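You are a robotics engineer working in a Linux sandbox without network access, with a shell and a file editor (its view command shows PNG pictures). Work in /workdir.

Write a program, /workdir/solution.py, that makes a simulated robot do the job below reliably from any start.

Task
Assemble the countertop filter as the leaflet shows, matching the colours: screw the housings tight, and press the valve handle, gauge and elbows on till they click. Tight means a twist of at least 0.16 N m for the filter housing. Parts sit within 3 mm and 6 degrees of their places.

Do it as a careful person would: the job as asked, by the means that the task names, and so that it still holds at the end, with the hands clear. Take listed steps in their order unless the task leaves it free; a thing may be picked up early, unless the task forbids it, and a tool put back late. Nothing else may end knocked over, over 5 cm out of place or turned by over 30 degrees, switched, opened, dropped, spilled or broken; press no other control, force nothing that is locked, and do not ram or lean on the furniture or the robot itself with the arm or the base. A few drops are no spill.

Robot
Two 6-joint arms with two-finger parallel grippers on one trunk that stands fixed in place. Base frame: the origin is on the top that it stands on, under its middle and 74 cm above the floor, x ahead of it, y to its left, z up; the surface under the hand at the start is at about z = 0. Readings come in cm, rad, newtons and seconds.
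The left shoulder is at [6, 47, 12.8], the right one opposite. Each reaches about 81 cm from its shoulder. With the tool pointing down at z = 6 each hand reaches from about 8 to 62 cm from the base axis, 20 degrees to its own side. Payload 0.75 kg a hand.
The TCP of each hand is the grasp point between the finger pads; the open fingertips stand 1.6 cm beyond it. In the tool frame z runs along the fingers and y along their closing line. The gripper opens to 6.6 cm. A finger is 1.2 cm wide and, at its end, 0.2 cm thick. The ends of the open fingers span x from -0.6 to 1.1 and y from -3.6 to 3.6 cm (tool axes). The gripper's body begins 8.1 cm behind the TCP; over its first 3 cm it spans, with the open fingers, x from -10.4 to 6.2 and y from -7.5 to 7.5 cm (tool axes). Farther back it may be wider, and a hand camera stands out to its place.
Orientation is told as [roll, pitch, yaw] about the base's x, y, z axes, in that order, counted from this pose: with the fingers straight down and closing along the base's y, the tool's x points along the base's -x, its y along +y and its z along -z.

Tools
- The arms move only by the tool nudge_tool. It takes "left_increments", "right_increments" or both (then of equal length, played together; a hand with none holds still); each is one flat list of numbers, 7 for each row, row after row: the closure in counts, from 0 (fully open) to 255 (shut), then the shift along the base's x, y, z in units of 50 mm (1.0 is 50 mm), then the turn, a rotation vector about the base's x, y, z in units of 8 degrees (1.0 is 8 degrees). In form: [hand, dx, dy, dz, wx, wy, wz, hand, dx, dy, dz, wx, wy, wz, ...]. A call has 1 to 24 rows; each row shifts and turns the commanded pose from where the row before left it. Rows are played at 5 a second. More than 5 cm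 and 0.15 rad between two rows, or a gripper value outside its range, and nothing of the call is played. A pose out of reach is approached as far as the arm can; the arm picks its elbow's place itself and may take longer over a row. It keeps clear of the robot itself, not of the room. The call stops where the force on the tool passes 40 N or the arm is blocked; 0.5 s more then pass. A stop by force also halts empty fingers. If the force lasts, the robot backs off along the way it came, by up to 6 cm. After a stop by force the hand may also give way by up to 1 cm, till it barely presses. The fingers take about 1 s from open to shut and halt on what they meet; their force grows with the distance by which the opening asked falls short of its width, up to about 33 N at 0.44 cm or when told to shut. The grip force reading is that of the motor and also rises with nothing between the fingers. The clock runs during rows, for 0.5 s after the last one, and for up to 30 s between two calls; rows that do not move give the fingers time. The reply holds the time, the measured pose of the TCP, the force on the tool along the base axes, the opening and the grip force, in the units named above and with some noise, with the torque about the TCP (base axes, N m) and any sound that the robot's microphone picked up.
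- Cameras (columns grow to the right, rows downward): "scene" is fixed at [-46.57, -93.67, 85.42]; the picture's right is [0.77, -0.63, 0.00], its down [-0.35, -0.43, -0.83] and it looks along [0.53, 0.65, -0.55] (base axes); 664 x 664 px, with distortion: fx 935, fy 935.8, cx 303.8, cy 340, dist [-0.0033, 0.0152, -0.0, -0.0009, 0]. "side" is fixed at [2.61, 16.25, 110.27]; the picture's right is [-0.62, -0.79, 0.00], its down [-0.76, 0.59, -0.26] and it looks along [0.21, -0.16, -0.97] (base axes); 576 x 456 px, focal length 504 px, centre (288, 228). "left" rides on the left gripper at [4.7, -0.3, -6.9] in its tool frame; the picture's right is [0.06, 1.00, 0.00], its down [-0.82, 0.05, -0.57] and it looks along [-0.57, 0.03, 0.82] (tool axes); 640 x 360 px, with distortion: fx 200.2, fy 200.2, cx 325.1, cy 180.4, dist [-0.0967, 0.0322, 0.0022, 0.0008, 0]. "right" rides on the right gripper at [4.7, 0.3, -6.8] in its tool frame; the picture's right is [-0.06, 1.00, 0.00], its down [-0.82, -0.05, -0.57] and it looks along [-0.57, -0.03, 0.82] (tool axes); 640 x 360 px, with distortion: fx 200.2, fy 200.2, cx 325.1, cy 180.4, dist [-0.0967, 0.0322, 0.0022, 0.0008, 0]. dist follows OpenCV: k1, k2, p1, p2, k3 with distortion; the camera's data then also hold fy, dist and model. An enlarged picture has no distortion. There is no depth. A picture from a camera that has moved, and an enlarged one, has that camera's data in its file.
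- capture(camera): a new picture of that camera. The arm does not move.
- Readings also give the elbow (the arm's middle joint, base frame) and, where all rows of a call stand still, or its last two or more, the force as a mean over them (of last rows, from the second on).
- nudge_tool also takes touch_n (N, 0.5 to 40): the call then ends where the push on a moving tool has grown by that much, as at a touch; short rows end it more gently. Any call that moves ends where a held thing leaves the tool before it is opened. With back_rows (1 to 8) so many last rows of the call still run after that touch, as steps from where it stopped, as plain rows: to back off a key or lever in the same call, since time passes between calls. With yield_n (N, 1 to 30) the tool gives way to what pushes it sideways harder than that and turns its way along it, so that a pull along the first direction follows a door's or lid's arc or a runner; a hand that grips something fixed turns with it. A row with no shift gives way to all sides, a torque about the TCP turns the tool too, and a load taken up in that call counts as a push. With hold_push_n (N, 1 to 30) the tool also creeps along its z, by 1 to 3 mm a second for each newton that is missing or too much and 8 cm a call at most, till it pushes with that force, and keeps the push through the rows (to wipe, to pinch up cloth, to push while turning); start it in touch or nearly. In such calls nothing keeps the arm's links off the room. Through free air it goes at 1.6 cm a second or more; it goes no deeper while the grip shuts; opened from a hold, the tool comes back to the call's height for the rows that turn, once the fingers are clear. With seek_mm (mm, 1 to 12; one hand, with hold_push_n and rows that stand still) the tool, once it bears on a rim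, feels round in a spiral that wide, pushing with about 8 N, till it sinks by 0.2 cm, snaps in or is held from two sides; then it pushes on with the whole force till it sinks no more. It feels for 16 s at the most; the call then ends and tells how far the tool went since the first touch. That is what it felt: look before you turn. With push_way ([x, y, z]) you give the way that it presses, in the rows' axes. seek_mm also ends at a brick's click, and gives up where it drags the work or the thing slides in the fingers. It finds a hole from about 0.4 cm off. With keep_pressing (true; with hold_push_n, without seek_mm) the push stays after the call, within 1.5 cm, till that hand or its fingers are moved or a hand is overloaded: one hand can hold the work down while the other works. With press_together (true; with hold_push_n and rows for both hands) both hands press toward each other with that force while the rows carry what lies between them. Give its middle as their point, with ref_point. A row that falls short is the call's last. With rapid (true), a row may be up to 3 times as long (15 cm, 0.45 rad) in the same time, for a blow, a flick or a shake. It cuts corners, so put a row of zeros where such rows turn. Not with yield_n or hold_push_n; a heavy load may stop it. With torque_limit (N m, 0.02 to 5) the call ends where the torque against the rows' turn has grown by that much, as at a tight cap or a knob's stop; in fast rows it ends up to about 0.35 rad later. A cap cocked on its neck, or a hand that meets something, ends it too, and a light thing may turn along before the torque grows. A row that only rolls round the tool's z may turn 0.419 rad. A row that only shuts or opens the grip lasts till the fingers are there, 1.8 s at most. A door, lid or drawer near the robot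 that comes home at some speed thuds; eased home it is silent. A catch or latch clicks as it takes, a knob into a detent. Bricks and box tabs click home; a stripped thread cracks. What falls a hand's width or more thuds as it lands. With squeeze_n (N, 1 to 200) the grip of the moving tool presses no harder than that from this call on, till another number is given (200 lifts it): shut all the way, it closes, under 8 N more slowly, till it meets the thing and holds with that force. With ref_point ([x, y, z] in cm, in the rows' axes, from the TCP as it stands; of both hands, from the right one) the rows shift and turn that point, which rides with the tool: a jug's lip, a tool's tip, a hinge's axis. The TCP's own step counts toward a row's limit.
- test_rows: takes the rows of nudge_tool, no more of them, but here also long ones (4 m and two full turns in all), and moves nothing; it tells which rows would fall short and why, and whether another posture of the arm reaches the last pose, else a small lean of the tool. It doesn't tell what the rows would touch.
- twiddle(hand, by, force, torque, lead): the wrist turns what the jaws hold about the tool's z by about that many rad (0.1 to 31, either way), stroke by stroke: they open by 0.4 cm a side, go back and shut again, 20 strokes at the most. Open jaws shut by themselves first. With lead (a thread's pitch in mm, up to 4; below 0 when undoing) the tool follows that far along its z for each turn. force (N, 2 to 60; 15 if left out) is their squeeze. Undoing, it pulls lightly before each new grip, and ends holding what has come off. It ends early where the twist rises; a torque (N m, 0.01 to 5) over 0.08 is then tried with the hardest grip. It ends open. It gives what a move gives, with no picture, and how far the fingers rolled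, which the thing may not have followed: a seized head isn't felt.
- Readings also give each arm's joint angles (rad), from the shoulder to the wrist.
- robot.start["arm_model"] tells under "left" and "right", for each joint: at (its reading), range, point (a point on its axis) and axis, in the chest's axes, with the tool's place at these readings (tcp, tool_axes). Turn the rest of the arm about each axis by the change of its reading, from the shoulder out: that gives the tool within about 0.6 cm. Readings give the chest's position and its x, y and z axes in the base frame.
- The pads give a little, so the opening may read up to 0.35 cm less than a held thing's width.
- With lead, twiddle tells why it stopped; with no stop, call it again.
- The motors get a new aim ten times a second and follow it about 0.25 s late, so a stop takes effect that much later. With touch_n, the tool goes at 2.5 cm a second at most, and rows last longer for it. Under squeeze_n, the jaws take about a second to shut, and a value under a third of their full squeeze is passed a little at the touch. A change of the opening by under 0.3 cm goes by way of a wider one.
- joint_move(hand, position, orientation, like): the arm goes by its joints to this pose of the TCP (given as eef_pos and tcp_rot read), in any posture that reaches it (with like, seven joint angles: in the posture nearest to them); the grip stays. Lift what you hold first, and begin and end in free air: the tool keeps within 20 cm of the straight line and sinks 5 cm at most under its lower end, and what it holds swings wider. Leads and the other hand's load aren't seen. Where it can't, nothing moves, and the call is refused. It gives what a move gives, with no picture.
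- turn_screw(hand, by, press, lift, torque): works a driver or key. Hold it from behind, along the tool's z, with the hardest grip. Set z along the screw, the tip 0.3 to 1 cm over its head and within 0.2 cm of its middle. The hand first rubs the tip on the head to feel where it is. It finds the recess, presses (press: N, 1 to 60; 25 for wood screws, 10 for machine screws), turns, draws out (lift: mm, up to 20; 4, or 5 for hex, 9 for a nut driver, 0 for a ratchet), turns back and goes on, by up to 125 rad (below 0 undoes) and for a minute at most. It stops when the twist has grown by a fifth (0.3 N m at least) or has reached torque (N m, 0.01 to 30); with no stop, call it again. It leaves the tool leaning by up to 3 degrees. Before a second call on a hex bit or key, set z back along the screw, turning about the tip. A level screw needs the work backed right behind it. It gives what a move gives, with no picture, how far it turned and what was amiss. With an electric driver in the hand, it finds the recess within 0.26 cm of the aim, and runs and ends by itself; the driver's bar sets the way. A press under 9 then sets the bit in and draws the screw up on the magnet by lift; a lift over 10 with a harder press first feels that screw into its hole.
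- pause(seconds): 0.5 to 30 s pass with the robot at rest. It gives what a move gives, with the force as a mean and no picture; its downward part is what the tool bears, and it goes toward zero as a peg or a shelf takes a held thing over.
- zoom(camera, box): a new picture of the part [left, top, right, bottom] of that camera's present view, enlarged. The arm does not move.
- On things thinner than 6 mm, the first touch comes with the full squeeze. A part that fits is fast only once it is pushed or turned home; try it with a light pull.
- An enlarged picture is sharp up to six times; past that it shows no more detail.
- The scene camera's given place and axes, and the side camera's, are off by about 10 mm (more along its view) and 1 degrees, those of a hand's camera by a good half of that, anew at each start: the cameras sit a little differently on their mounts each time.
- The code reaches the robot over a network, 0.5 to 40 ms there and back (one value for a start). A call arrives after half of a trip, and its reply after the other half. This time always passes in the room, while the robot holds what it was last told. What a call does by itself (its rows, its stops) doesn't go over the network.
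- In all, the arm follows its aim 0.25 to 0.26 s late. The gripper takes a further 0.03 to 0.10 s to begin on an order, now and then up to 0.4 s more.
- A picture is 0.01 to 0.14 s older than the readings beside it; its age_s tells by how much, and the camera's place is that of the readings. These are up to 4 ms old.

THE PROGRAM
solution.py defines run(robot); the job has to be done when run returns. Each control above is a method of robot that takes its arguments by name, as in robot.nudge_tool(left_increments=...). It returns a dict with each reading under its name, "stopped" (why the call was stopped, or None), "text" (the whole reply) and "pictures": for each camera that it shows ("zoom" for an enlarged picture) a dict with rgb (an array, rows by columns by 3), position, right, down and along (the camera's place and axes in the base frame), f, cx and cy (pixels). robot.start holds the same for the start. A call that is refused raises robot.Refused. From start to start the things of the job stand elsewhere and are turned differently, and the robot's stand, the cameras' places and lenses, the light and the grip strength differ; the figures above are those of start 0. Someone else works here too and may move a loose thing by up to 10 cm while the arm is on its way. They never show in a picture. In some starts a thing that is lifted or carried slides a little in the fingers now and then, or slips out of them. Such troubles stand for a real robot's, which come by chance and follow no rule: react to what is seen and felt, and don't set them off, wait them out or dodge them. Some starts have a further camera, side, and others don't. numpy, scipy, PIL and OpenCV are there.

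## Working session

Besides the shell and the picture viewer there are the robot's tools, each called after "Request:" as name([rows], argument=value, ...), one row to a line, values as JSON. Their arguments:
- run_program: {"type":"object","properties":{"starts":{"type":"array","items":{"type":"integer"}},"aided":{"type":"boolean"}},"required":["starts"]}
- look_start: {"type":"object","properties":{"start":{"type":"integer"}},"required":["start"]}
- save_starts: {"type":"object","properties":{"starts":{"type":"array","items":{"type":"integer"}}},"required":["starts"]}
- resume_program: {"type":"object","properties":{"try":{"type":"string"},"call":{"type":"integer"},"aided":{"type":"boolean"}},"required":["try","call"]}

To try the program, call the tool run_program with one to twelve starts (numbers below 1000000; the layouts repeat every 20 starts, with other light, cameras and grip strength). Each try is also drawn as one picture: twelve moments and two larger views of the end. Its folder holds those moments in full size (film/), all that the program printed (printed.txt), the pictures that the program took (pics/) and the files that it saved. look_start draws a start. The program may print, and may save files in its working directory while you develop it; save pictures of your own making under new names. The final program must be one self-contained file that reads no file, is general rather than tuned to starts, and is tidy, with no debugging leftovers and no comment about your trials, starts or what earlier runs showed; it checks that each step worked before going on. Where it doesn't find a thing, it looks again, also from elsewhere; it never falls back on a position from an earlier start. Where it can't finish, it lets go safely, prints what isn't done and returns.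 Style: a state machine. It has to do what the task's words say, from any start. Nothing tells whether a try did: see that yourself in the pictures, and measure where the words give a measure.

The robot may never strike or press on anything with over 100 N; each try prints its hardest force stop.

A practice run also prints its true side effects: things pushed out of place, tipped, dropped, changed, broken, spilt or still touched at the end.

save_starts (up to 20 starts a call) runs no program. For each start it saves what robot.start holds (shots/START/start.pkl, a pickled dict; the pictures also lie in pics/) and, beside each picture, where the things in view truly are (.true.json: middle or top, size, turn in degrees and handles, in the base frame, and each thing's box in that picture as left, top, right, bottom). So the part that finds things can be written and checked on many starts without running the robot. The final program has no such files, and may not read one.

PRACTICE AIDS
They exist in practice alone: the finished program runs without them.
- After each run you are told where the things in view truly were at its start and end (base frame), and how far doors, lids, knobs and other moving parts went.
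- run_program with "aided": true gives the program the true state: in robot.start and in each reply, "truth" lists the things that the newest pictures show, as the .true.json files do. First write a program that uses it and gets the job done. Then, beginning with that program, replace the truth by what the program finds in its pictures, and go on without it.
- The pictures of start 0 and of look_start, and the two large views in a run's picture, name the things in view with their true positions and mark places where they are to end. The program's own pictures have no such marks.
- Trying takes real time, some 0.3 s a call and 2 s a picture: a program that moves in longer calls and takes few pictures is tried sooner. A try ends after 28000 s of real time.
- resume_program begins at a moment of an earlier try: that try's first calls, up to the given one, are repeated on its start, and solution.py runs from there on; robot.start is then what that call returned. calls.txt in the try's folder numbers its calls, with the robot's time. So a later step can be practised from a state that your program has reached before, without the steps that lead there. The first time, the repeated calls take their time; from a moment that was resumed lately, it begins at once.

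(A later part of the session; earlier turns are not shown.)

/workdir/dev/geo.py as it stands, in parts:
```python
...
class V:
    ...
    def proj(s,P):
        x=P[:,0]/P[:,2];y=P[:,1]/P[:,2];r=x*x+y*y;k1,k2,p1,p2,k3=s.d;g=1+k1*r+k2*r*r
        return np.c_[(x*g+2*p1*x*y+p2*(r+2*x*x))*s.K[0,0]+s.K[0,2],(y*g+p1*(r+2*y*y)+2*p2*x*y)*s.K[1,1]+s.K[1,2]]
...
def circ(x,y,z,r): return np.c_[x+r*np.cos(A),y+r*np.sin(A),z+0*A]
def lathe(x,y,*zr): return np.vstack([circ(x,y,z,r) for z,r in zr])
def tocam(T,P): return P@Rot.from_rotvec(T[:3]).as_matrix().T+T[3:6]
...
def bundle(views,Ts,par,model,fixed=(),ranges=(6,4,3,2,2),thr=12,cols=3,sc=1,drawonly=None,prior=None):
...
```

```bash
cd /workdir && ls runs/011_start4 runs/011_start4/pics | head -120; cat runs/011_start4/calls.txt | cut -c1-150 | tail -30; cat runs/011_start4/printed.txt | cut -c1-250; cat dev/geo.py dev/g4.py dev/tab.py dev/mont.py
```

```text
runs/011_start4:
calls.txt
film
film.png
log.pkl
o001_housing.png
o002_housing.png
o003_housing.png
o004_housing.png
o005_housing.png
o006_housingrel.png
o007_housingrel.png
o008_housingrel.png
o009_housingrel.png
o010_housingrel.png
o011_housingrel.png
o012_housingrel.png
o013_housingrel.png
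pics
printed.txt
solution.py
state33.pkl
state45.pkl

runs/011_start4/pics:
000_left.json
000_left.png
000_right.json
000_right.png
000_scene.json
000_scene.png
000_side.json
000_side.png
006_right.json
006_right.png
007_zoom.json
007_zoom.png
009_right.json
009_right.png
010_zoom.json
010_zoom.png
012_right.json
012_right.png
013_zoom.json
013_zoom.png
016_right.json
016_right.png
017_zoom.json
017_zoom.png
020_right.json
020_right.png
021_zoom.json
021_zoom.png
026_right.json
026_right.png
027_zoom.json
027_zoom.png
029_right.json
029_right.png
030_zoom.json
030_zoom.png
032_right.json
032_right.png
033_zoom.json
033_zoom.png
036_right.json
036_right.png
037_zoom.json
037_zoom.png
039_right.json
039_right.png
040_zoom.json
040_zoom.png
042_right.json
042_right.png
043_zoom.json
043_zoom.png
045_right.json
045_right.png
046_zoom.json
046_zoom.png
049_right.json
049_right.png
050_zoom.json
050_zoom.png
16 12.9 s nudge_tool
17 14.2 s nudge_tool
18 14.2 s capture
19 14.3 s zoom
20 15.5 s nudge_tool
21 17.7 s nudge_tool
22 19.1 s nudge_tool
23 19.1 s capture
24 19.1 s zoom
25 20.6 s nudge_tool
26 20.6 s capture
27 20.6 s zoom
28 21.9 s nudge_tool
29 21.9 s capture
30 22.0 s zoom
31 23.2 s nudge_tool
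32 23.2 s capture
33 23.3 s zoom
34 24.8 s nudge_tool
35 24.8 s capture
36 24.9 s zoom
37 26.4 s nudge_tool
38 26.4 s capture
39 26.5 s zoom
40 27.9 s nudge_tool
41 27.9 s capture
42 28.0 s zoom
43 29.4 s nudge_tool
44 29.4 s capture
45 29.5 s zoom
left 0.8514851485148515 [ 0.351  0.014 -1.685  0.07  -0.091  0.187]
right 0.8232323232323232 [-0.264 -0.214 -0.267 -0.21   0.498 -0.005]
 see housing [ 29.892 -33.756   0.762] [  4.104  -0.338 113.929] 0.41 175
 see housing [ 29.898 -33.769   0.725] [  5.279   1.496 113.018] 0.42 180
 see housing [ 29.824 -33.682   0.752] [  6.396   1.949 112.546] 0.43 178
 see housing [ 29.803 -33.588   0.731] [  5.227   0.891 116.746] 0.45 186
  grasp err [-0.06   0.006  0.253  0.653  1.559  4.12 ]
  width 5.28 22.6
 see housing [ 29.661 -33.68    3.849] [  6.536   1.005 114.975] 0.51 212
  in hand change [ 0.054 -0.034 -0.163 -0.172 -0.376 -1.531] bottom at [-0.081  0.135  7.81 ] axis [ 0.029 -0.019 -0.999]
 rel housing [0.011 0.735 4.431] [ 1.06  -2.367 -1.087] sh 0.49 0.92 703 slip [ 0.05  0.07  0.12  0.59 -0.56 -0.01] F [1.3, 0.2, 1.8] e [-0.13 -0.28  0.11]
 rel housing [-0.036 -0.096  2.65 ] [ 0.372  0.25  -0.194] sh 0.48 0.95 650 slip [ 0.01  0.01  0.02  0.47  0.38 -0.46] F [0.4, -0.6, 1.3] e [ 0.01 -0.2   0.28]
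 rel housing [0.031 0.165 1.714] [ 1.608 -0.219 -0.195] sh 0.49 0.94 642 slip [ 0.01  0.12  0.01  0.83 -0.45 -0.16] F [2.0, 2.4, 5.3] e [-0.11 -0.1   0.17]
 rel housing [0.08  0.111 1.544] [ 1.271 -0.174 -0.26 ] sh 0.45 0.94 613 slip [-0.03  0.38 -0.11  2.09  0.14 -0.13] F [3.5, 4.9, 7.1] e [-0.02  0.04  0.26]
KEPT at call 33
   > None []
 rel housing [0.053 0.18  1.613] [ 2.215  0.041 -0.584] sh 0.47 0.94 646 slip [-0.04  0.17  0.08  1.5   0.24 -0.35] F [3.6, 5.0, 9.7] e [-0.02  0.07  0.74]
   > None []
 rel housing [0.037 0.151 1.532] [ 3.153 -0.728 -0.714] sh 0.36 0.95 624 slip [ 0.06  0.28  0.02  1.69 -0.69 -0.  ] F [4.2, 3.8, 12.9] e [0.21 0.18 1.15]
   > None []
 rel housing [0.048 0.185 1.575] [ 3.939 -1.136 -0.934] sh 0.4 0.94 646 slip [ 0.01  0.08  0.04  1.11 -0.38 -0.21] F [2.8, 1.7, 16.6] e [0.2  0.18 1.65]
   > None []
 rel housing [0.052 0.217 1.599] [ 4.615 -1.864 -0.939] sh 0.41 0.93 650 slip [ 0.    0.07  0.02  1.   -0.71  0.03] F [0.6, 0.7, 18.7] e [0.2  0.18 2.15]
   TRUE {'name': 'filter foot', 'centre': [34.8, -12.0, 2.7], 'yaw': -86.0, 'tilt': 0, 'foot_top_z': [0.0, 5.4]}
   TRUE {'name': 'filter housing', 'centre': [9.4, -29.5, 4.7], 'yaw': -19.0, 'tilt': 0, 'foot_top_z': [0.0, 9.3]}
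   TRUE {'name': 'filter housing', 'centre': [37.0, -47.3, 5.1], 'yaw': 161.0, 'tilt': 0, 'foot_top_z': [0.4, 9.7]}
   TRUE {'name': 'filter housing', 'centre': [37.6, -11.8, 8.6], 'yaw': 144.0, 'tilt': 0, 'foot_top_z': [3.9, 13.2]}
KEPT at call 45
import json,numpy as np,cv2,pickle,glob
from scipy.spatial.transform import Rotation as Rot
from scipy.optimize import least_squares
from mont import mont
np.set_printoptions(precision=3,suppress=True,linewidth=200)
class V:
    def __init__(s,f):
        s.f=f; j=json.load(open(f[:-4]+'.json')); s.j=j; s.im=cv2.imread(f)
        s.K=np.array([[j['f'],0,j['cx']],[0,j.get('fy',j['f']),j['cy']],[0,0,1.]]); s.d=np.array(j.get('dist',[0]*5),float)
        R=np.array([j['right'],j['down'],j['along']]).T; s.R=Rot.from_matrix(R).as_matrix(); s.p=np.array(j['position'])
        s.fl=cv2.GaussianBlur(s.im.astype(np.float32),(0,0),0.6)
    def proj(s,P):
        x=P[:,0]/P[:,2];y=P[:,1]/P[:,2];r=x*x+y*y;k1,k2,p1,p2,k3=s.d;g=1+k1*r+k2*r*r
        return np.c_[(x*g+2*p1*x*y+p2*(r+2*x*x))*s.K[0,0]+s.K[0,2],(y*g+p1*(r+2*y*y)+2*p2*x*y)*s.K[1,1]+s.K[1,2]]
    def plane(s,uv,z):
        n=cv2.undistortPoints(np.array(uv,float).reshape(-1,1,2),s.K,s.d).reshape(-1,2); d=np.c_[n,np.ones(len(n))]@s.R.T
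        return s.p+d*((z-s.p[2])/d[:,2])[:,None]
    def edge(s,uv,n,rng):
        t=np.arange(-rng-1,rng+1.01,0.25); P=(uv[:,None]+t[None,:,None]*n[:,None]).astype(np.float32)
        pr=cv2.remap(s.fl,P[...,0],P[...,1],cv2.INTER_CUBIC,borderMode=cv2.BORDER_REPLICATE)
        g=np.linalg.norm(pr[:,6:]-pr[:,:-6],axis=2); t=t[3:-3]; k=g.argmax(1); ok=(k>0)&(k<len(t)-1); k=np.clip(k,1,len(t)-2); i=np.arange(len(k))
        a,b,c=g[i,k-1],g[i,k],g[i,k+1]
        return t[k]+0.25*0.5*(a-c)/np.minimum(a-2*b+c,-1e-6),b*ok
A=np.linspace(0,2*np.pi,72,endpoint=False)
def circ(x,y,z,r): return np.c_[x+r*np.cos(A),y+r*np.sin(A),z+0*A]
def lathe(x,y,*zr): return np.vstack([circ(x,y,z,r) for z,r in zr])
def tocam(T,P): return P@Rot.from_rotvec(T[:3]).as_matrix().T+T[3:6]
def sil(v,T,P,step=3):
    C=tocam(T,P)
    if C[:,2].min()<1: return None
    nrm=(C[:,:2]/C[:,2:]).astype(np.float32)
    h=cv2.convexHull(nrm*1000,returnPoints=False).ravel(); h2=np.roll(h,-1)
    L=np.linalg.norm(nrm[h2]-nrm[h],axis=1)*v.K[0,0]; cs=np.r_[0,np.cumsum(L)]; s=np.arange(0,cs[-1],max(step,cs[-1]/600)); k=np.searchsorted(cs,s,'right')-1; t=((s-cs[k])/L[k])[:,None]
    i,j=h[k],h2[k]; Q=C[i]*(1-t)+C[j]*t; uv=v.proj(Q); d=v.proj(Q+1e-3*(C[j]-C[i]))-uv; n=np.c_[d[:,1],-d[:,0]]; n/=np.linalg.norm(n,axis=1)[:,None]+1e-12
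    H,W=v.im.shape[:2]; ok=(uv[:,0]>4)&(uv[:,1]>4)&(uv[:,0]<W-5)&(uv[:,1]<H-5)
    return i[ok],j[ok],t[ok],uv[ok],n[ok]
def bundle(views,Ts,par,model,fixed=(),ranges=(6,4,3,2,2),thr=12,cols=3,sc=1,drawonly=None,prior=None):
    names=[k for k in par if k not in fixed]
    for rng in ranges:
        M=model(par); obs=[]
        for vi,(v,T) in enumerate(zip(views,Ts)):
            for m,P in M.items():
                s=sil(v,T,P)
                if s is None or not len(s[0]) or m.startswith('_'): continue
                i,j,t,uv,n=s; o,g=v.edge(uv,n,rng); ok=g>thr
                if ok.any(): obs.append((vi,m,i[ok],j[ok],t[ok],(uv+o[:,None]*n)[ok],n[ok]))
        def res(x):
            M=model({**par,**dict(zip(names,x))}); TT=x[len(names):].reshape(-1,6)
            return np.concatenate([((views[vi].proj(tocam(TT[vi],M[m][i]*(1-t)+M[m][j]*t))-uv)*n).sum(1) for vi,m,i,j,t,uv,n in obs]+[(x-x0)*1.0]+([prior(TT)] if prior else []))
        x0=np.r_[[par[k] for k in names],np.ravel(Ts)]
        r=least_squares(res,x0,loss='cauchy',f_scale=rng/5,max_nfev=12,x_scale='jac'); par.update(zip(names,r.x)); Ts=r.x[len(names):].reshape(-1,6)
    print(len(r.fun),np.median(abs(r.fun)),{k:round(float(x),3) for k,x in par.items()})
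    ims=[]
    for v,T in zip(views,Ts):
        im=v.im.copy()
        for m,P in model(par).items():
            s=sil(v,T,P,4)
            if s is not None:
                for u in s[3]: im[int(round(u[1])),int(round(u[0]))]=(255,0,255) if m.startswith('_') else (0,255,0)
        ims.append(im)
    mont(ims if drawonly is None else [ims[k] for k in drawonly],cols,'../v/a.png',sc); return par,Ts
from geo import *
R0=np.diag([-1.,1,-1])
def model(p):
    g=type('P',(),p); M={}
    for s in(-1,1):
        M[f'f{s}']=np.array([[g.x1,s*g.w,1.6],[g.x0,s*g.w,1.6],[g.x1,s*(g.w+g.t),1.6],[g.x0,s*(g.w+g.t),1.6],[g.X1,s*(g.w+g.yi),-1.4],[g.X0,s*(g.w+g.yi),-1.4],[g.X1,s*(g.w+g.yo),-1.4],[g.X0,s*(g.w+g.yo),-1.4]])
    return M
par=dict(x1=0.6,x0=-0.6,w=3.33,t=0.2,X1=1.6,X0=-1.6,yi=0.3,yo=1.5)
views=[];Ts=[];N=[]
for s in range(20):
    d=pickle.load(open(f'../shots/{s}/start.pkl','rb'))
    for h in('left','right'):
        v=V(f'../shots/{s}/pics/000_{h}.png'); Rt=Rot.from_euler('xyz',d[h+'_tcp_rot']).as_matrix()@R0
        R=v.R.T@Rt; t=v.R.T@(np.array(d[h+'_eef_pos'])-v.p); T=np.r_[Rot.from_matrix(R).as_rotvec(),t]; N.append(T.copy())
        L=cv2.GaussianBlur(np.log(v.fl.max(2)+8),(0,0),1.5); P=[];n=[]
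        for Q in model(par).values():
            i,j,tt,uv,nn=sil(v,T,Q); q=Q[i]*(1-tt)+Q[j]*tt; k=q[:,2]>-1.3; P.append(q[k]);n.append(nn[k])
        P=tocam(T,np.vstack(P));n=np.vstack(n); g=np.arange(-1.3,1.31,0.1); G=np.stack(np.meshgrid(g,g,g),-1).reshape(-1,3)
        uv=v.proj((P[None]+G[:,None]).reshape(-1,3)).reshape(len(G),-1,2)
        f=lambda u:cv2.remap(L,u[...,0].astype(np.float32),u[...,1].astype(np.float32),1)
        sc=np.clip(f(uv+2*n)-f(uv-2*n),-0.6,0.6).mean(1); T[3:]+=G[sc.argmax()]
        views.append(v);Ts.append(T)

N=np.array(N)
def dev(TT):
    Rn=Rot.from_rotvec(N[:,:3]); Rt=Rot.from_rotvec(TT[:,:3])
    return np.c_[np.degrees((Rn.inv()*Rt).as_rotvec()),-Rt.inv().apply(TT[:,3:])+Rn.inv().apply(N[:,3:])]
par,Ts=bundle(views,Ts,par,model,fixed=['w'],ranges=(5,3,2),drawonly=[0,1,2,3],cols=2,sc=1.5,prior=lambda TT:np.r_[np.repeat(dev(TT).mean(0)*3,50),np.repeat(dev(TT)[:,:3].ravel()*0.1,30)])
E=dev(Ts); print(np.median(E[::2],0),np.median(E[1::2],0),E.mean(0),E.std(0),abs(E).max(0),E[:8],sep='\n')
import json,glob,pickle,sys,numpy as np
def truth(s):
    T={}
    for f in sorted(glob.glob(f'/workdir/shots/{s}/pics/*.true.json')):
        for t in json.load(open(f))['things']:
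            T[(t['name'],tuple(t['centre']))]=t
    return list(T.values())
if __name__=='__main__':
  ab={'filter foot':'F','sediment cartridge':'sed','carbon cartridge':'car','ceramic cartridge':'cer','filter housing':'H','valve handle':'V','pressure gauge':'G','red elbow':'R','blue elbow':'B','teal parts tray':'tt','beige parts tray':'bt','filter leaflet':'L'}
  sizes={}
  for s in map(int,sys.argv[1:]):
    d=pickle.load(open(f'/workdir/shots/{s}/start.pkl','rb'))
    T=truth(s)
    o=list(ab)
    T.sort(key=lambda t:o.index(t['name']) if t['name'] in o else 99)
    print(s,'side' in d['pictures'],' '.join(f"{ab.get(t['name'],t['name'])}({t['centre'][0]:.0f},{t['centre'][1]:.0f}"+(f";{t['yaw']:.0f}" if ab.get(t['name']) in('F','V','G','R','B','L') else '')+')' for t in T))
    for t in T: sizes.setdefault(t['name'],set()).add(tuple(t.get('size',())))
  print(sizes)
import sys,cv2,numpy as np
def mont(ims,cols,out,scale=1.0,labels=None):
    ims=[cv2.resize(i,None,fx=scale,fy=scale,interpolation=cv2.INTER_AREA if scale<1 else cv2.INTER_CUBIC) if scale!=1 else i.copy() for i in ims]
    h=max(i.shape[0] for i in ims);w=max(i.shape[1] for i in ims)
    rows=(len(ims)+cols-1)//cols
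    M=np.zeros((rows*h,cols*w,3),np.uint8)
    for k,i in enumerate(ims):
        if i.ndim==2: i=cv2.cvtColor(i,cv2.COLOR_GRAY2BGR)
        if labels: 
            cv2.putText(i,str(labels[k]),(3,14),0,0.5,(0,0,0),3);cv2.putText(i,str(labels[k]),(3,14),0,0.5,(0,255,255),1)
        M[k//cols*h:k//cols*h+i.shape[0],k%cols*w:k%cols*w+i.shape[1]]=i
    cv2.imwrite(out,M)
if __name__=='__main__':
    out,cols,scale=sys.argv[1],int(sys.argv[2]),float(sys.argv[3])
    mont([cv2.imread(f) for f in sys.argv[4:]],cols,out,scale,[f[-28:] for f in sys.argv[4:]])
```

View /workdir/start0/pics/000_scene.png

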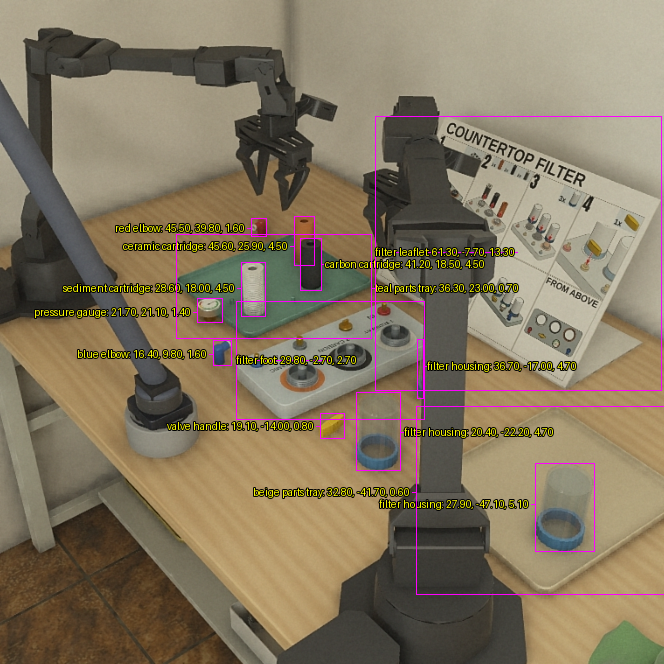

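```bash
cd /workdir && python3 dev/mont.py v/a.png 2 1.3 runs/011_start4/pics/007_zoom.png runs/011_start4/pics/021_zoom.png runs/007_start4/pics/114_zoom.png runs/007_start4/pics/120_zoom.png runs/011_start4/pics/020_right.png runs/011_start4/pics/036_right.png; python3 dev/tab.py 4 0 | tail -3; grep -h -A12 housing shots/4/pics/000_scene.true.json | head -50
```

```text
4 True F(35,-12;-86) sed(14,16) car(35,17) cer(33,28) H(9,-30) H(37,-47) H(30,-34) V(30,-43;-140) G(48,36;-132) R(23,13;23) B(16,30;75) tt(30,19) bt(30,-42) L(58,-14;-89)
0 True F(30,-3;177) sed(29,18) car(41,18) cer(46,26) H(37,-17) H(28,-47) H(20,-22) V(19,-14;7) G(22,21;147) R(46,40;-81) B(16,10;104) tt(36,23) bt(33,-42) L(61,-8;-90)
{'filter foot': {(30.0, 13.6, 5.4)}, 'sediment cartridge': {(3.6, 3.6, 8.2)}, 'carbon cartridge': {(3.6, 3.6, 8.2)}, 'ceramic cartridge': {(3.6, 3.6, 8.2)}, 'filter housing': {(5.6, 5.6, 9.3)}, 'valve handle': {(4.4, 1.2, 1.6)}, 'pressure gauge': {(4.0, 4.0, 2.8)}, 'red elbow': {(1.7, 2.8, 3.1)}, 'blue elbow': {(1.7, 2.8, 3.1)}, 'teal parts tray': {(23.0, 27.0, 1.4)}, 'beige parts tray': {(23.0, 27.0, 1.2)}, 'filter leaflet': {(42.0, 19.3, 26.5)}}
{"time_s": 0.0, "things": [{"name": "filter foot", "centre": [34.8, -12.0, 2.7], "size": [30.0, 13.6, 5.4], "yaw": -86.0, "tilt": 0, "foot_top_z": [0.0, 5.4], "box": [219, 332, 420, 468]}, {"name": "sediment cartridge", "centre": [14.3, 16.5, 4.1], "size": [3.6, 3.6, 8.2], "yaw": -90.0, "tilt": 0, "foot_top_z": [0.0, 8.2], "box": [77, 320, 109, 378]}, {"name": "carbon cartridge", "centre": [34.6, 17.0, 4.5], "size": [3.6, 3.6, 8.2], "yaw": -135.0, "tilt": 0, "foot_top_z": [0.4, 8.6], "box": [187, 273, 213, 327]}, {"name": "ceramic cartridge", "centre": [32.6, 28.1, 4.5], "size": [3.6, 3.6, 8.2], "yaw": -164.0, "tilt": 0, "foot_top_z":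 [0.4, 8.6], "box": [140, 252, 167, 305]}, {"name": "filter housing", "centre": [9.4, -29.5, 4.7], "size": [5.6, 5.6, 9.3], "yaw": -19.0, "tilt": 0, "foot_top_z": [0.0, 9.3], "box": [224, 483, 274, 571]}, {"name": "filter housing", "centre": [37.0, -47.3, 5.1], "size": [5.6, 5.6, 9.3], "yaw": 161.0, "tilt": 0, "foot_top_z": [0.4, 9.7], "box": [489, 455, 544, 541]}, {"name": "filter housing", "centre": [29.6, -33.7, 5.1], "size": [5.6, 5.6, 9.3], "yaw": 119.0, "tilt": 0, "foot_top_z": [0.4, 9.7], "box": [372, 427, 418, 510]}, {"name": "valve handle", "centre": [29.6, -42.6, 1.2], "size": [4.4, 1.2, 1.6], "yaw": -140.0, "tilt": 0, "foot_top_z": [0.4, 2.0], "box": [439, 510, 451, 545]}, {"name": "pressure gauge", "centre": [48.0, 36.3, 1.4], "size": [4.0, 4.0, 2.8], "yaw": -132.0, "tilt": 0, "foot_top_z": [0.0, 2.8], "box": [190, 238, 212, 259]}, {"name": "red elbow", "centre": [23.3, 12.6, 2.0], "size": [1.7, 2.8, 3.1], "yaw": 23.0, "tilt": 0, "foot_top_z": [0.4, 3.5], "box": [149, 339, 169, 360]}, {"name": "blue elbow", "centre": [16.1, 29.9, 1.6], "size": [1.7, 2.8, 3.1], "yaw": 75.0, "tilt": 0, "foot_top_z": [0.0, 3.1], "box": [55, 314, 75, 335]}, {"name": "teal parts tray", "centre": [30.5, 19.0, 0.7], "size": [23.0, 27.0, 1.4], "yaw": -90.0, "tilt": 0, "foot_top_z": [0.0, 1.4], "box": [71, 270, 274, 387]}, {"name": "filter leaflet", "centre": [57.6, -14.2, 13.3], "size": [42.0, 19.3, 26.5], "yaw": -89.0, "tilt": 0, "foot_top_z": [0.0, 26.5], "box": [333, 148, 592, 441]}, {"name": "beige parts tray", "centre": [30.5, -42.0, 0.6], "size": [23.0, 27.0, 1.2], "yaw": -90.0, "tilt": 0, "foot_top_z": [0.0, 1.2], "box": [341, 434, 584, 637]}]}
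```

View /workdir/v/a.png

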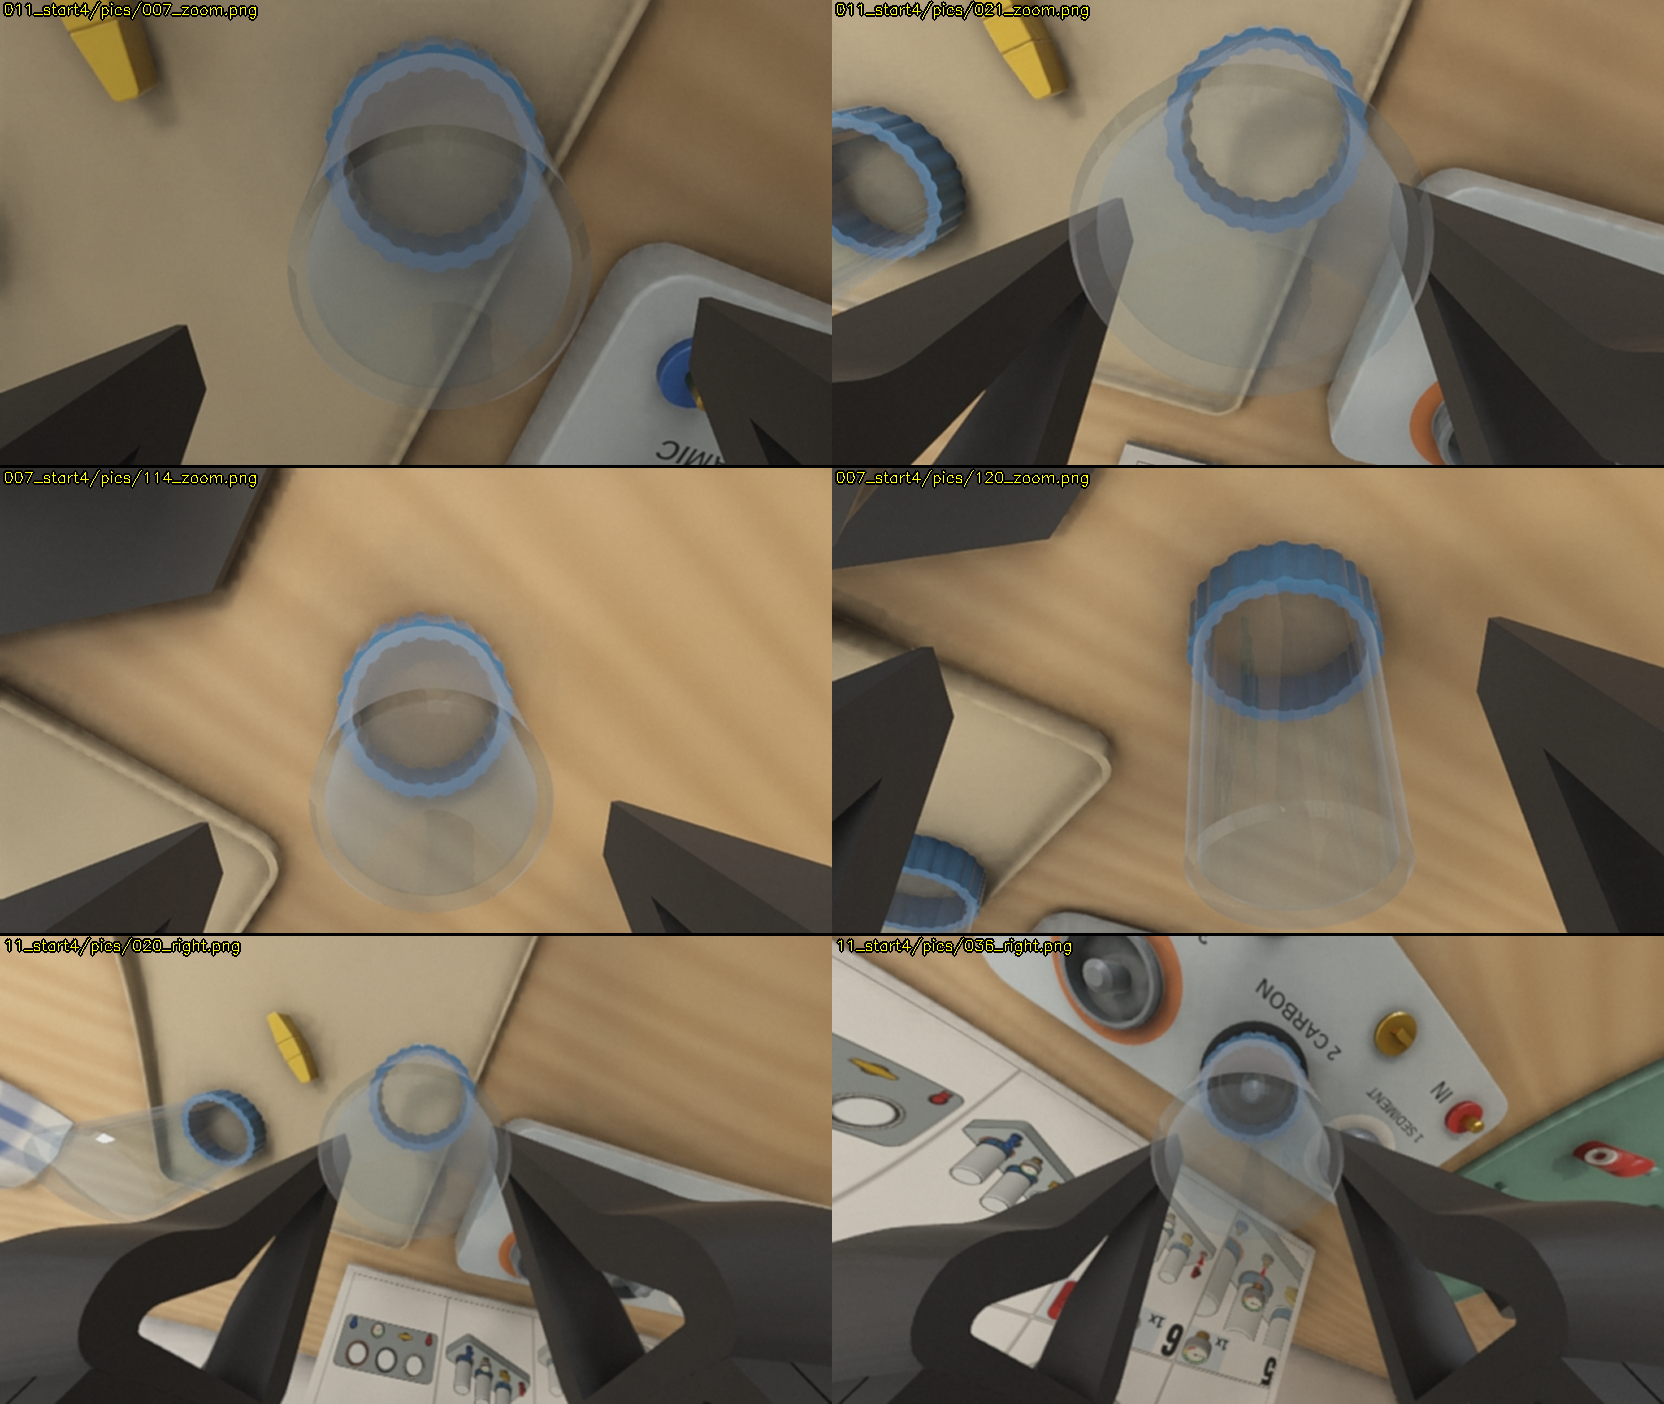

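```bash
cd /workdir/dev && cat > g5.py <<'E'
from geo import *
import pickle
def model(p):
    g=type('P',(),p)
    return {'collar':lathe(0,0,(0,g.rc),(g.hc,g.rc)),'ctop':circ(0,0,g.hc,g.rc),'cin':circ(0,0,g.hc,g.ri),'lid':lathe(0,0,(g.zl,g.rl),(g.zt,g.rl)),'lin':circ(0,0,g.zl,g.rli),'_tube':lathe(0,0,(g.hc,2.5),(g.zl,2.5))}
par=dict(rc=2.78,hc=1.4,ri=2.35,zl=9.0,zt=9.3,rl=2.6,rli=2.25)
F=[('011_start4',7,(29.6,-33.7,.4)),('011_start4',10,(29.6,-33.7,.4)),('011_start4',13,(29.6,-33.7,.4)),('011_start4',21,(29.6,-33.7,3.6)),('007_start4',114,(9.4,-29.5,0)),('007_start4',120,(9.4,-29.5,0))]
views=[];Ts=[]
for r,n,c in F:
    v=V(f'../runs/{r}/pics/{n:03d}_zoom.png'); R=v.R.T; T=np.r_[Rot.from_matrix(R).as_rotvec(),R@(np.array(c)-v.p)]
    L=np.log(v.fl+8); b=cv2.GaussianBlur(L[...,0]-L[...,2],(0,0),2)
    Q=circ(0,0,1.4,2.56); g=np.arange(-3,3.01,0.1); G=np.stack(np.meshgrid(g,g,g[::3]),-1).reshape(-1,3)
    def sc(Q):
        uv=v.proj((tocam(T,Q)[None]+G[:,None]).reshape(-1,3)).reshape(len(G),-1,2).astype(np.float32)
        return np.concatenate([cv2.remap(b,u,None,1,borderValue=-1).mean(1) for u in np.array_split(uv,8)])
    T[3:]+=G[(sc(Q)-0.5*sc(circ(0,0,1.4,3.0))-0.5*sc(circ(0,0,1.4,2.1))).argmax()]
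    views.append(v);Ts.append(T)
par,Ts=bundle(views,Ts,par,model,fixed=list(par),ranges=(12,9,6),thr=4,cols=2,sc=1.3)
par,Ts=bundle(views,Ts,par,model,fixed=['zt'],ranges=(6,5,4,3,3),thr=4,cols=2,sc=1.3)
for v,T in zip(views,Ts): print(v.p+v.R@T[3:],(v.R@Rot.from_rotvec(T[:3]).as_matrix())[:,2])
E
python3 g5.py
```

```text
4323 1.577578741390057 {'rc': 2.78, 'hc': 1.4, 'ri': 2.35, 'zl': 9.0, 'zt': 9.3, 'rl': 2.6, 'rli': 2.25}
3593 0.8996098183442856 {'rc': 2.793, 'hc': 1.605, 'ri': 2.368, 'zl': 8.913, 'zt': 9.3, 'rl': 2.656, 'rli': 2.396}
[ 30.407 -33.719   0.103] [-0.024  0.004  1.   ]
[ 29.845 -33.968   1.548] [-0.009  0.012  1.   ]
[ 29.852 -33.749   1.62 ] [-0.037 -0.007  0.999]
[ 30.081 -33.7     3.682] [-0.025  0.001  1.   ]
[  9.443 -29.022   2.75 ] [-0.071 -0.119  0.99 ]
[  9.113 -28.071   0.18 ] [0.065 0.006 0.998]
```

View /workdir/v/a.png

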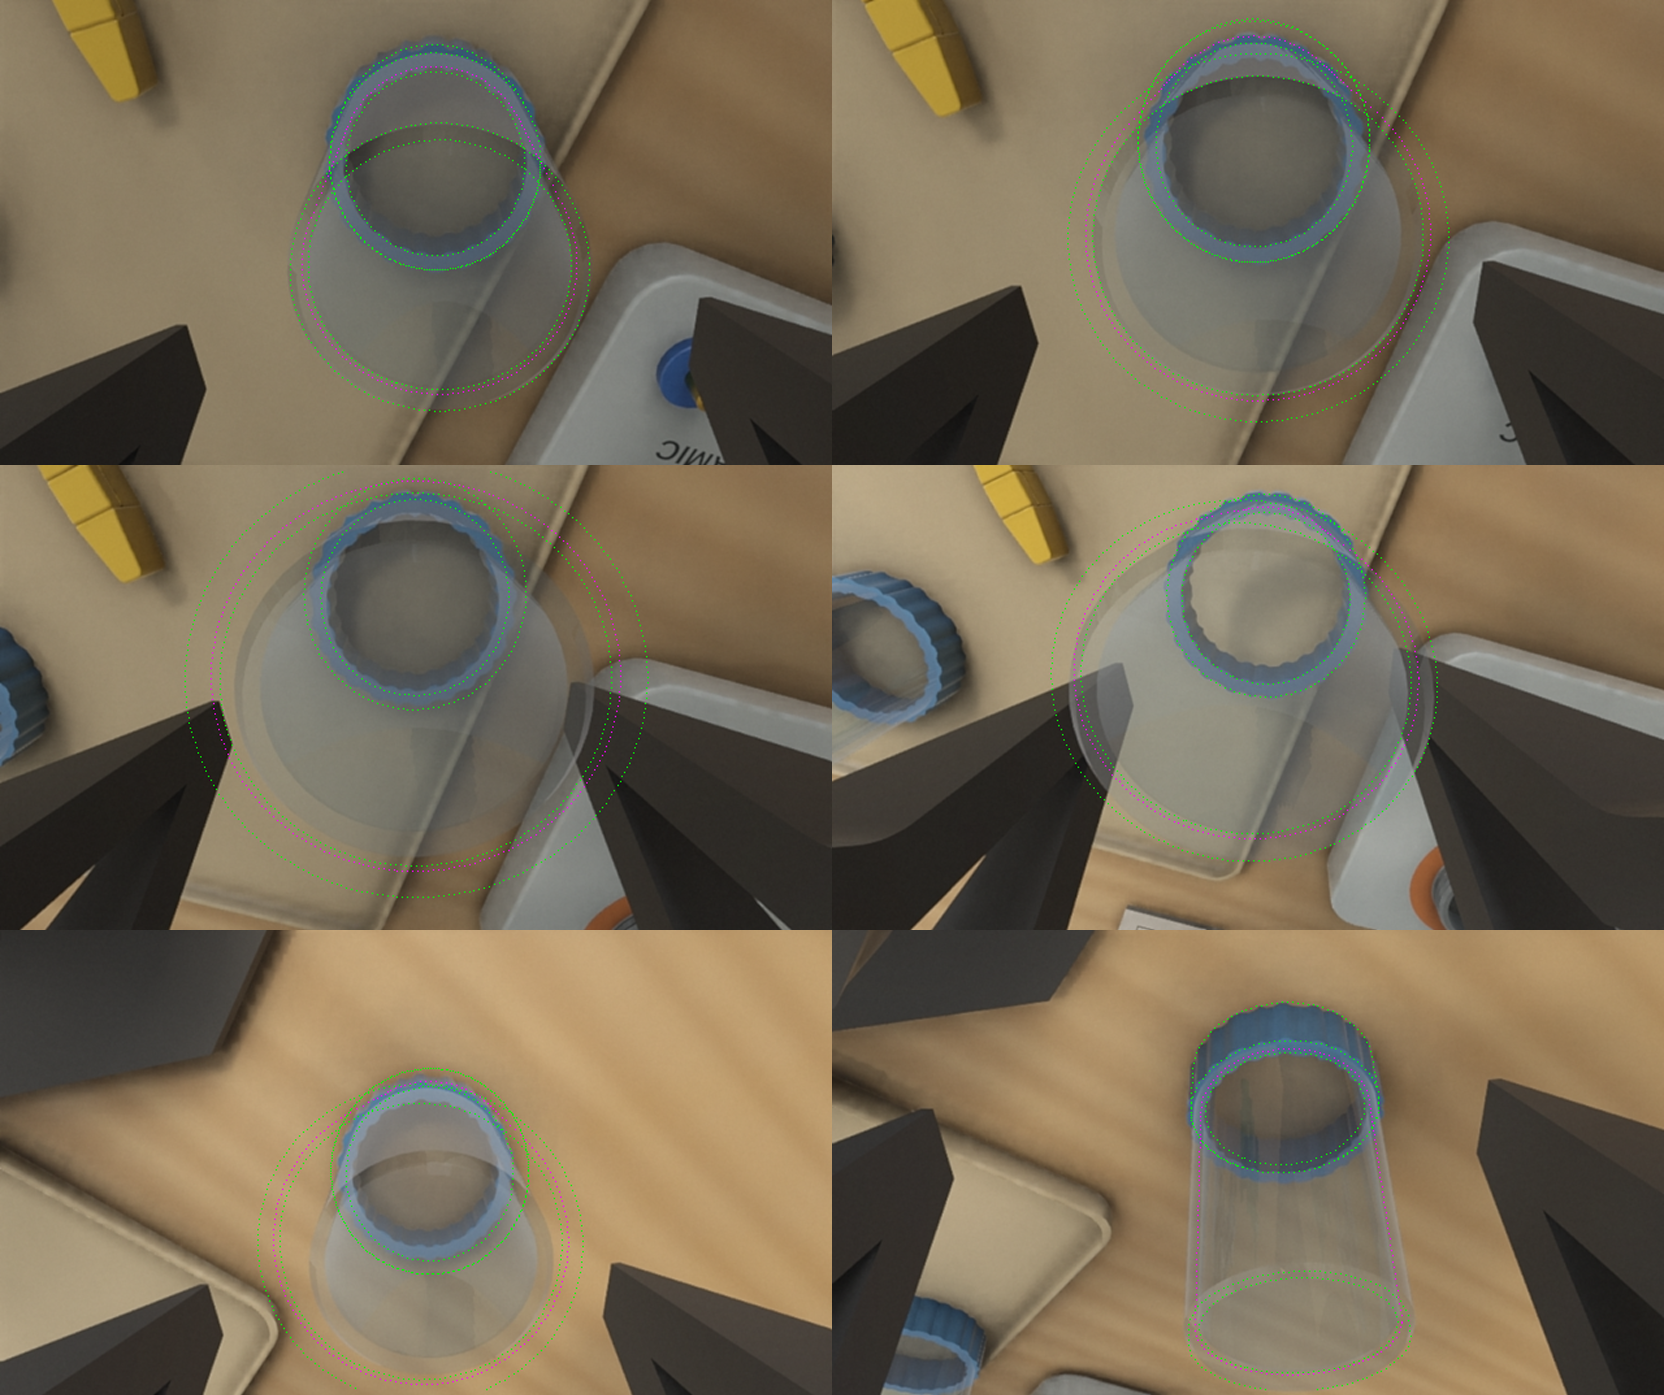

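```bash
cd /workdir/dev && cat > g5.py <<'E'
from geo import *
import pickle
def model(p):
    g=type('P',(),p)
    return {'collar':lathe(0,0,(0,g.rc),(g.hc,g.rc)),'ctop':circ(0,0,g.hc,g.rc),'cin':circ(0,0,g.hc,g.ri),'lid':circ(0,0,g.zt,g.rl),'lin':circ(0,0,g.zl,g.rli),'tube':lathe(0,0,(g.hc,g.rb),(g.zt,g.rl))}
par=dict(rc=2.78,hc=1.6,ri=2.37,zl=8.9,zt=9.3,rl=2.65,rli=2.39,rb=2.6)
F=[('011_start4',7,(30.4,-33.72,.1)),('011_start4',10,(30.4,-33.72,.1)),('011_start4',13,(30.35,-33.72,.1)),('011_start4',21,(30.1,-33.7,3.4)),('007_start4',114,(9.4,-29.5,0)),('007_start4',120,(9.11,-28.07,0))]
views=[];Ts=[]
for r,n,c in F:
    v=V(f'../runs/{r}/pics/{n:03d}_zoom.png'); R=v.R.T; T=np.r_[Rot.from_matrix(R@Rot.from_rotvec([0,-.024 if n<100 else .03 if n<115 else .065,0]).as_matrix()).as_rotvec(),R@(np.array(c)-v.p)]
    L=np.log(v.fl+8); b=cv2.GaussianBlur(L[...,0]-L[...,2],(0,0),2)
    Q=circ(0,0,1.6,2.56); g=np.arange(-3,3.01,0.05); G=np.stack(np.meshgrid(g,g,[0]),-1).reshape(-1,3)@v.R
    def sc(Q):
        uv=v.proj((tocam(T,Q)[None]+G[:,None]).reshape(-1,3)).reshape(len(G),-1,2).astype(np.float32)
        return np.concatenate([cv2.remap(b,u,None,1,borderValue=-1).mean(1) for u in np.array_split(uv,8)])
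    if n==114: T[3:]+=G[(sc(Q)-0.5*sc(circ(0,0,1.6,3.0))-0.5*sc(circ(0,0,1.6,2.1))).argmax()]
    views.append(v);Ts.append(T)
par,Ts=bundle(views,Ts,par,model,fixed=list(par),ranges=(7,6),thr=3,cols=2,sc=1.3)
par,Ts=bundle(views,Ts,par,model,fixed=['zt'],ranges=(6,5,4,3,3),thr=3,cols=2,sc=1.3)
for v,T in zip(views,Ts): print(v.p+v.R@T[3:],(v.R@Rot.from_rotvec(T[:3]).as_matrix())[:,2])
pickle.dump((F,Ts),open('hfit.pkl','wb'))
E
python3 g5.py
```

```text
6408 1.128680352786129 {'rc': 2.78, 'hc': 1.6, 'ri': 2.37, 'zl': 8.9, 'zt': 9.3, 'rl': 2.65, 'rli': 2.39, 'rb': 2.6}
6083 0.4738525699238574 {'rc': 2.967, 'hc': 1.605, 'ri': 2.469, 'zl': 8.978, 'zt': 9.3, 'rl': 2.809, 'rli': 2.491, 'rb': 2.826}
[ 30.477 -33.688  -0.435] [-0.011  0.011  1.   ]
[ 30.389 -33.732  -0.415] [-0.01   0.009  1.   ]
[ 30.321 -33.641  -0.307] [-0.008  0.007  1.   ]
[ 30.039 -33.737   3.489] [-0.014  0.005  1.   ]
[ 10.178 -28.594  -0.686] [-0.009 -0.016  1.   ]
[  9.464 -27.746  -0.025] [ 0.009 -0.042  0.999]
```

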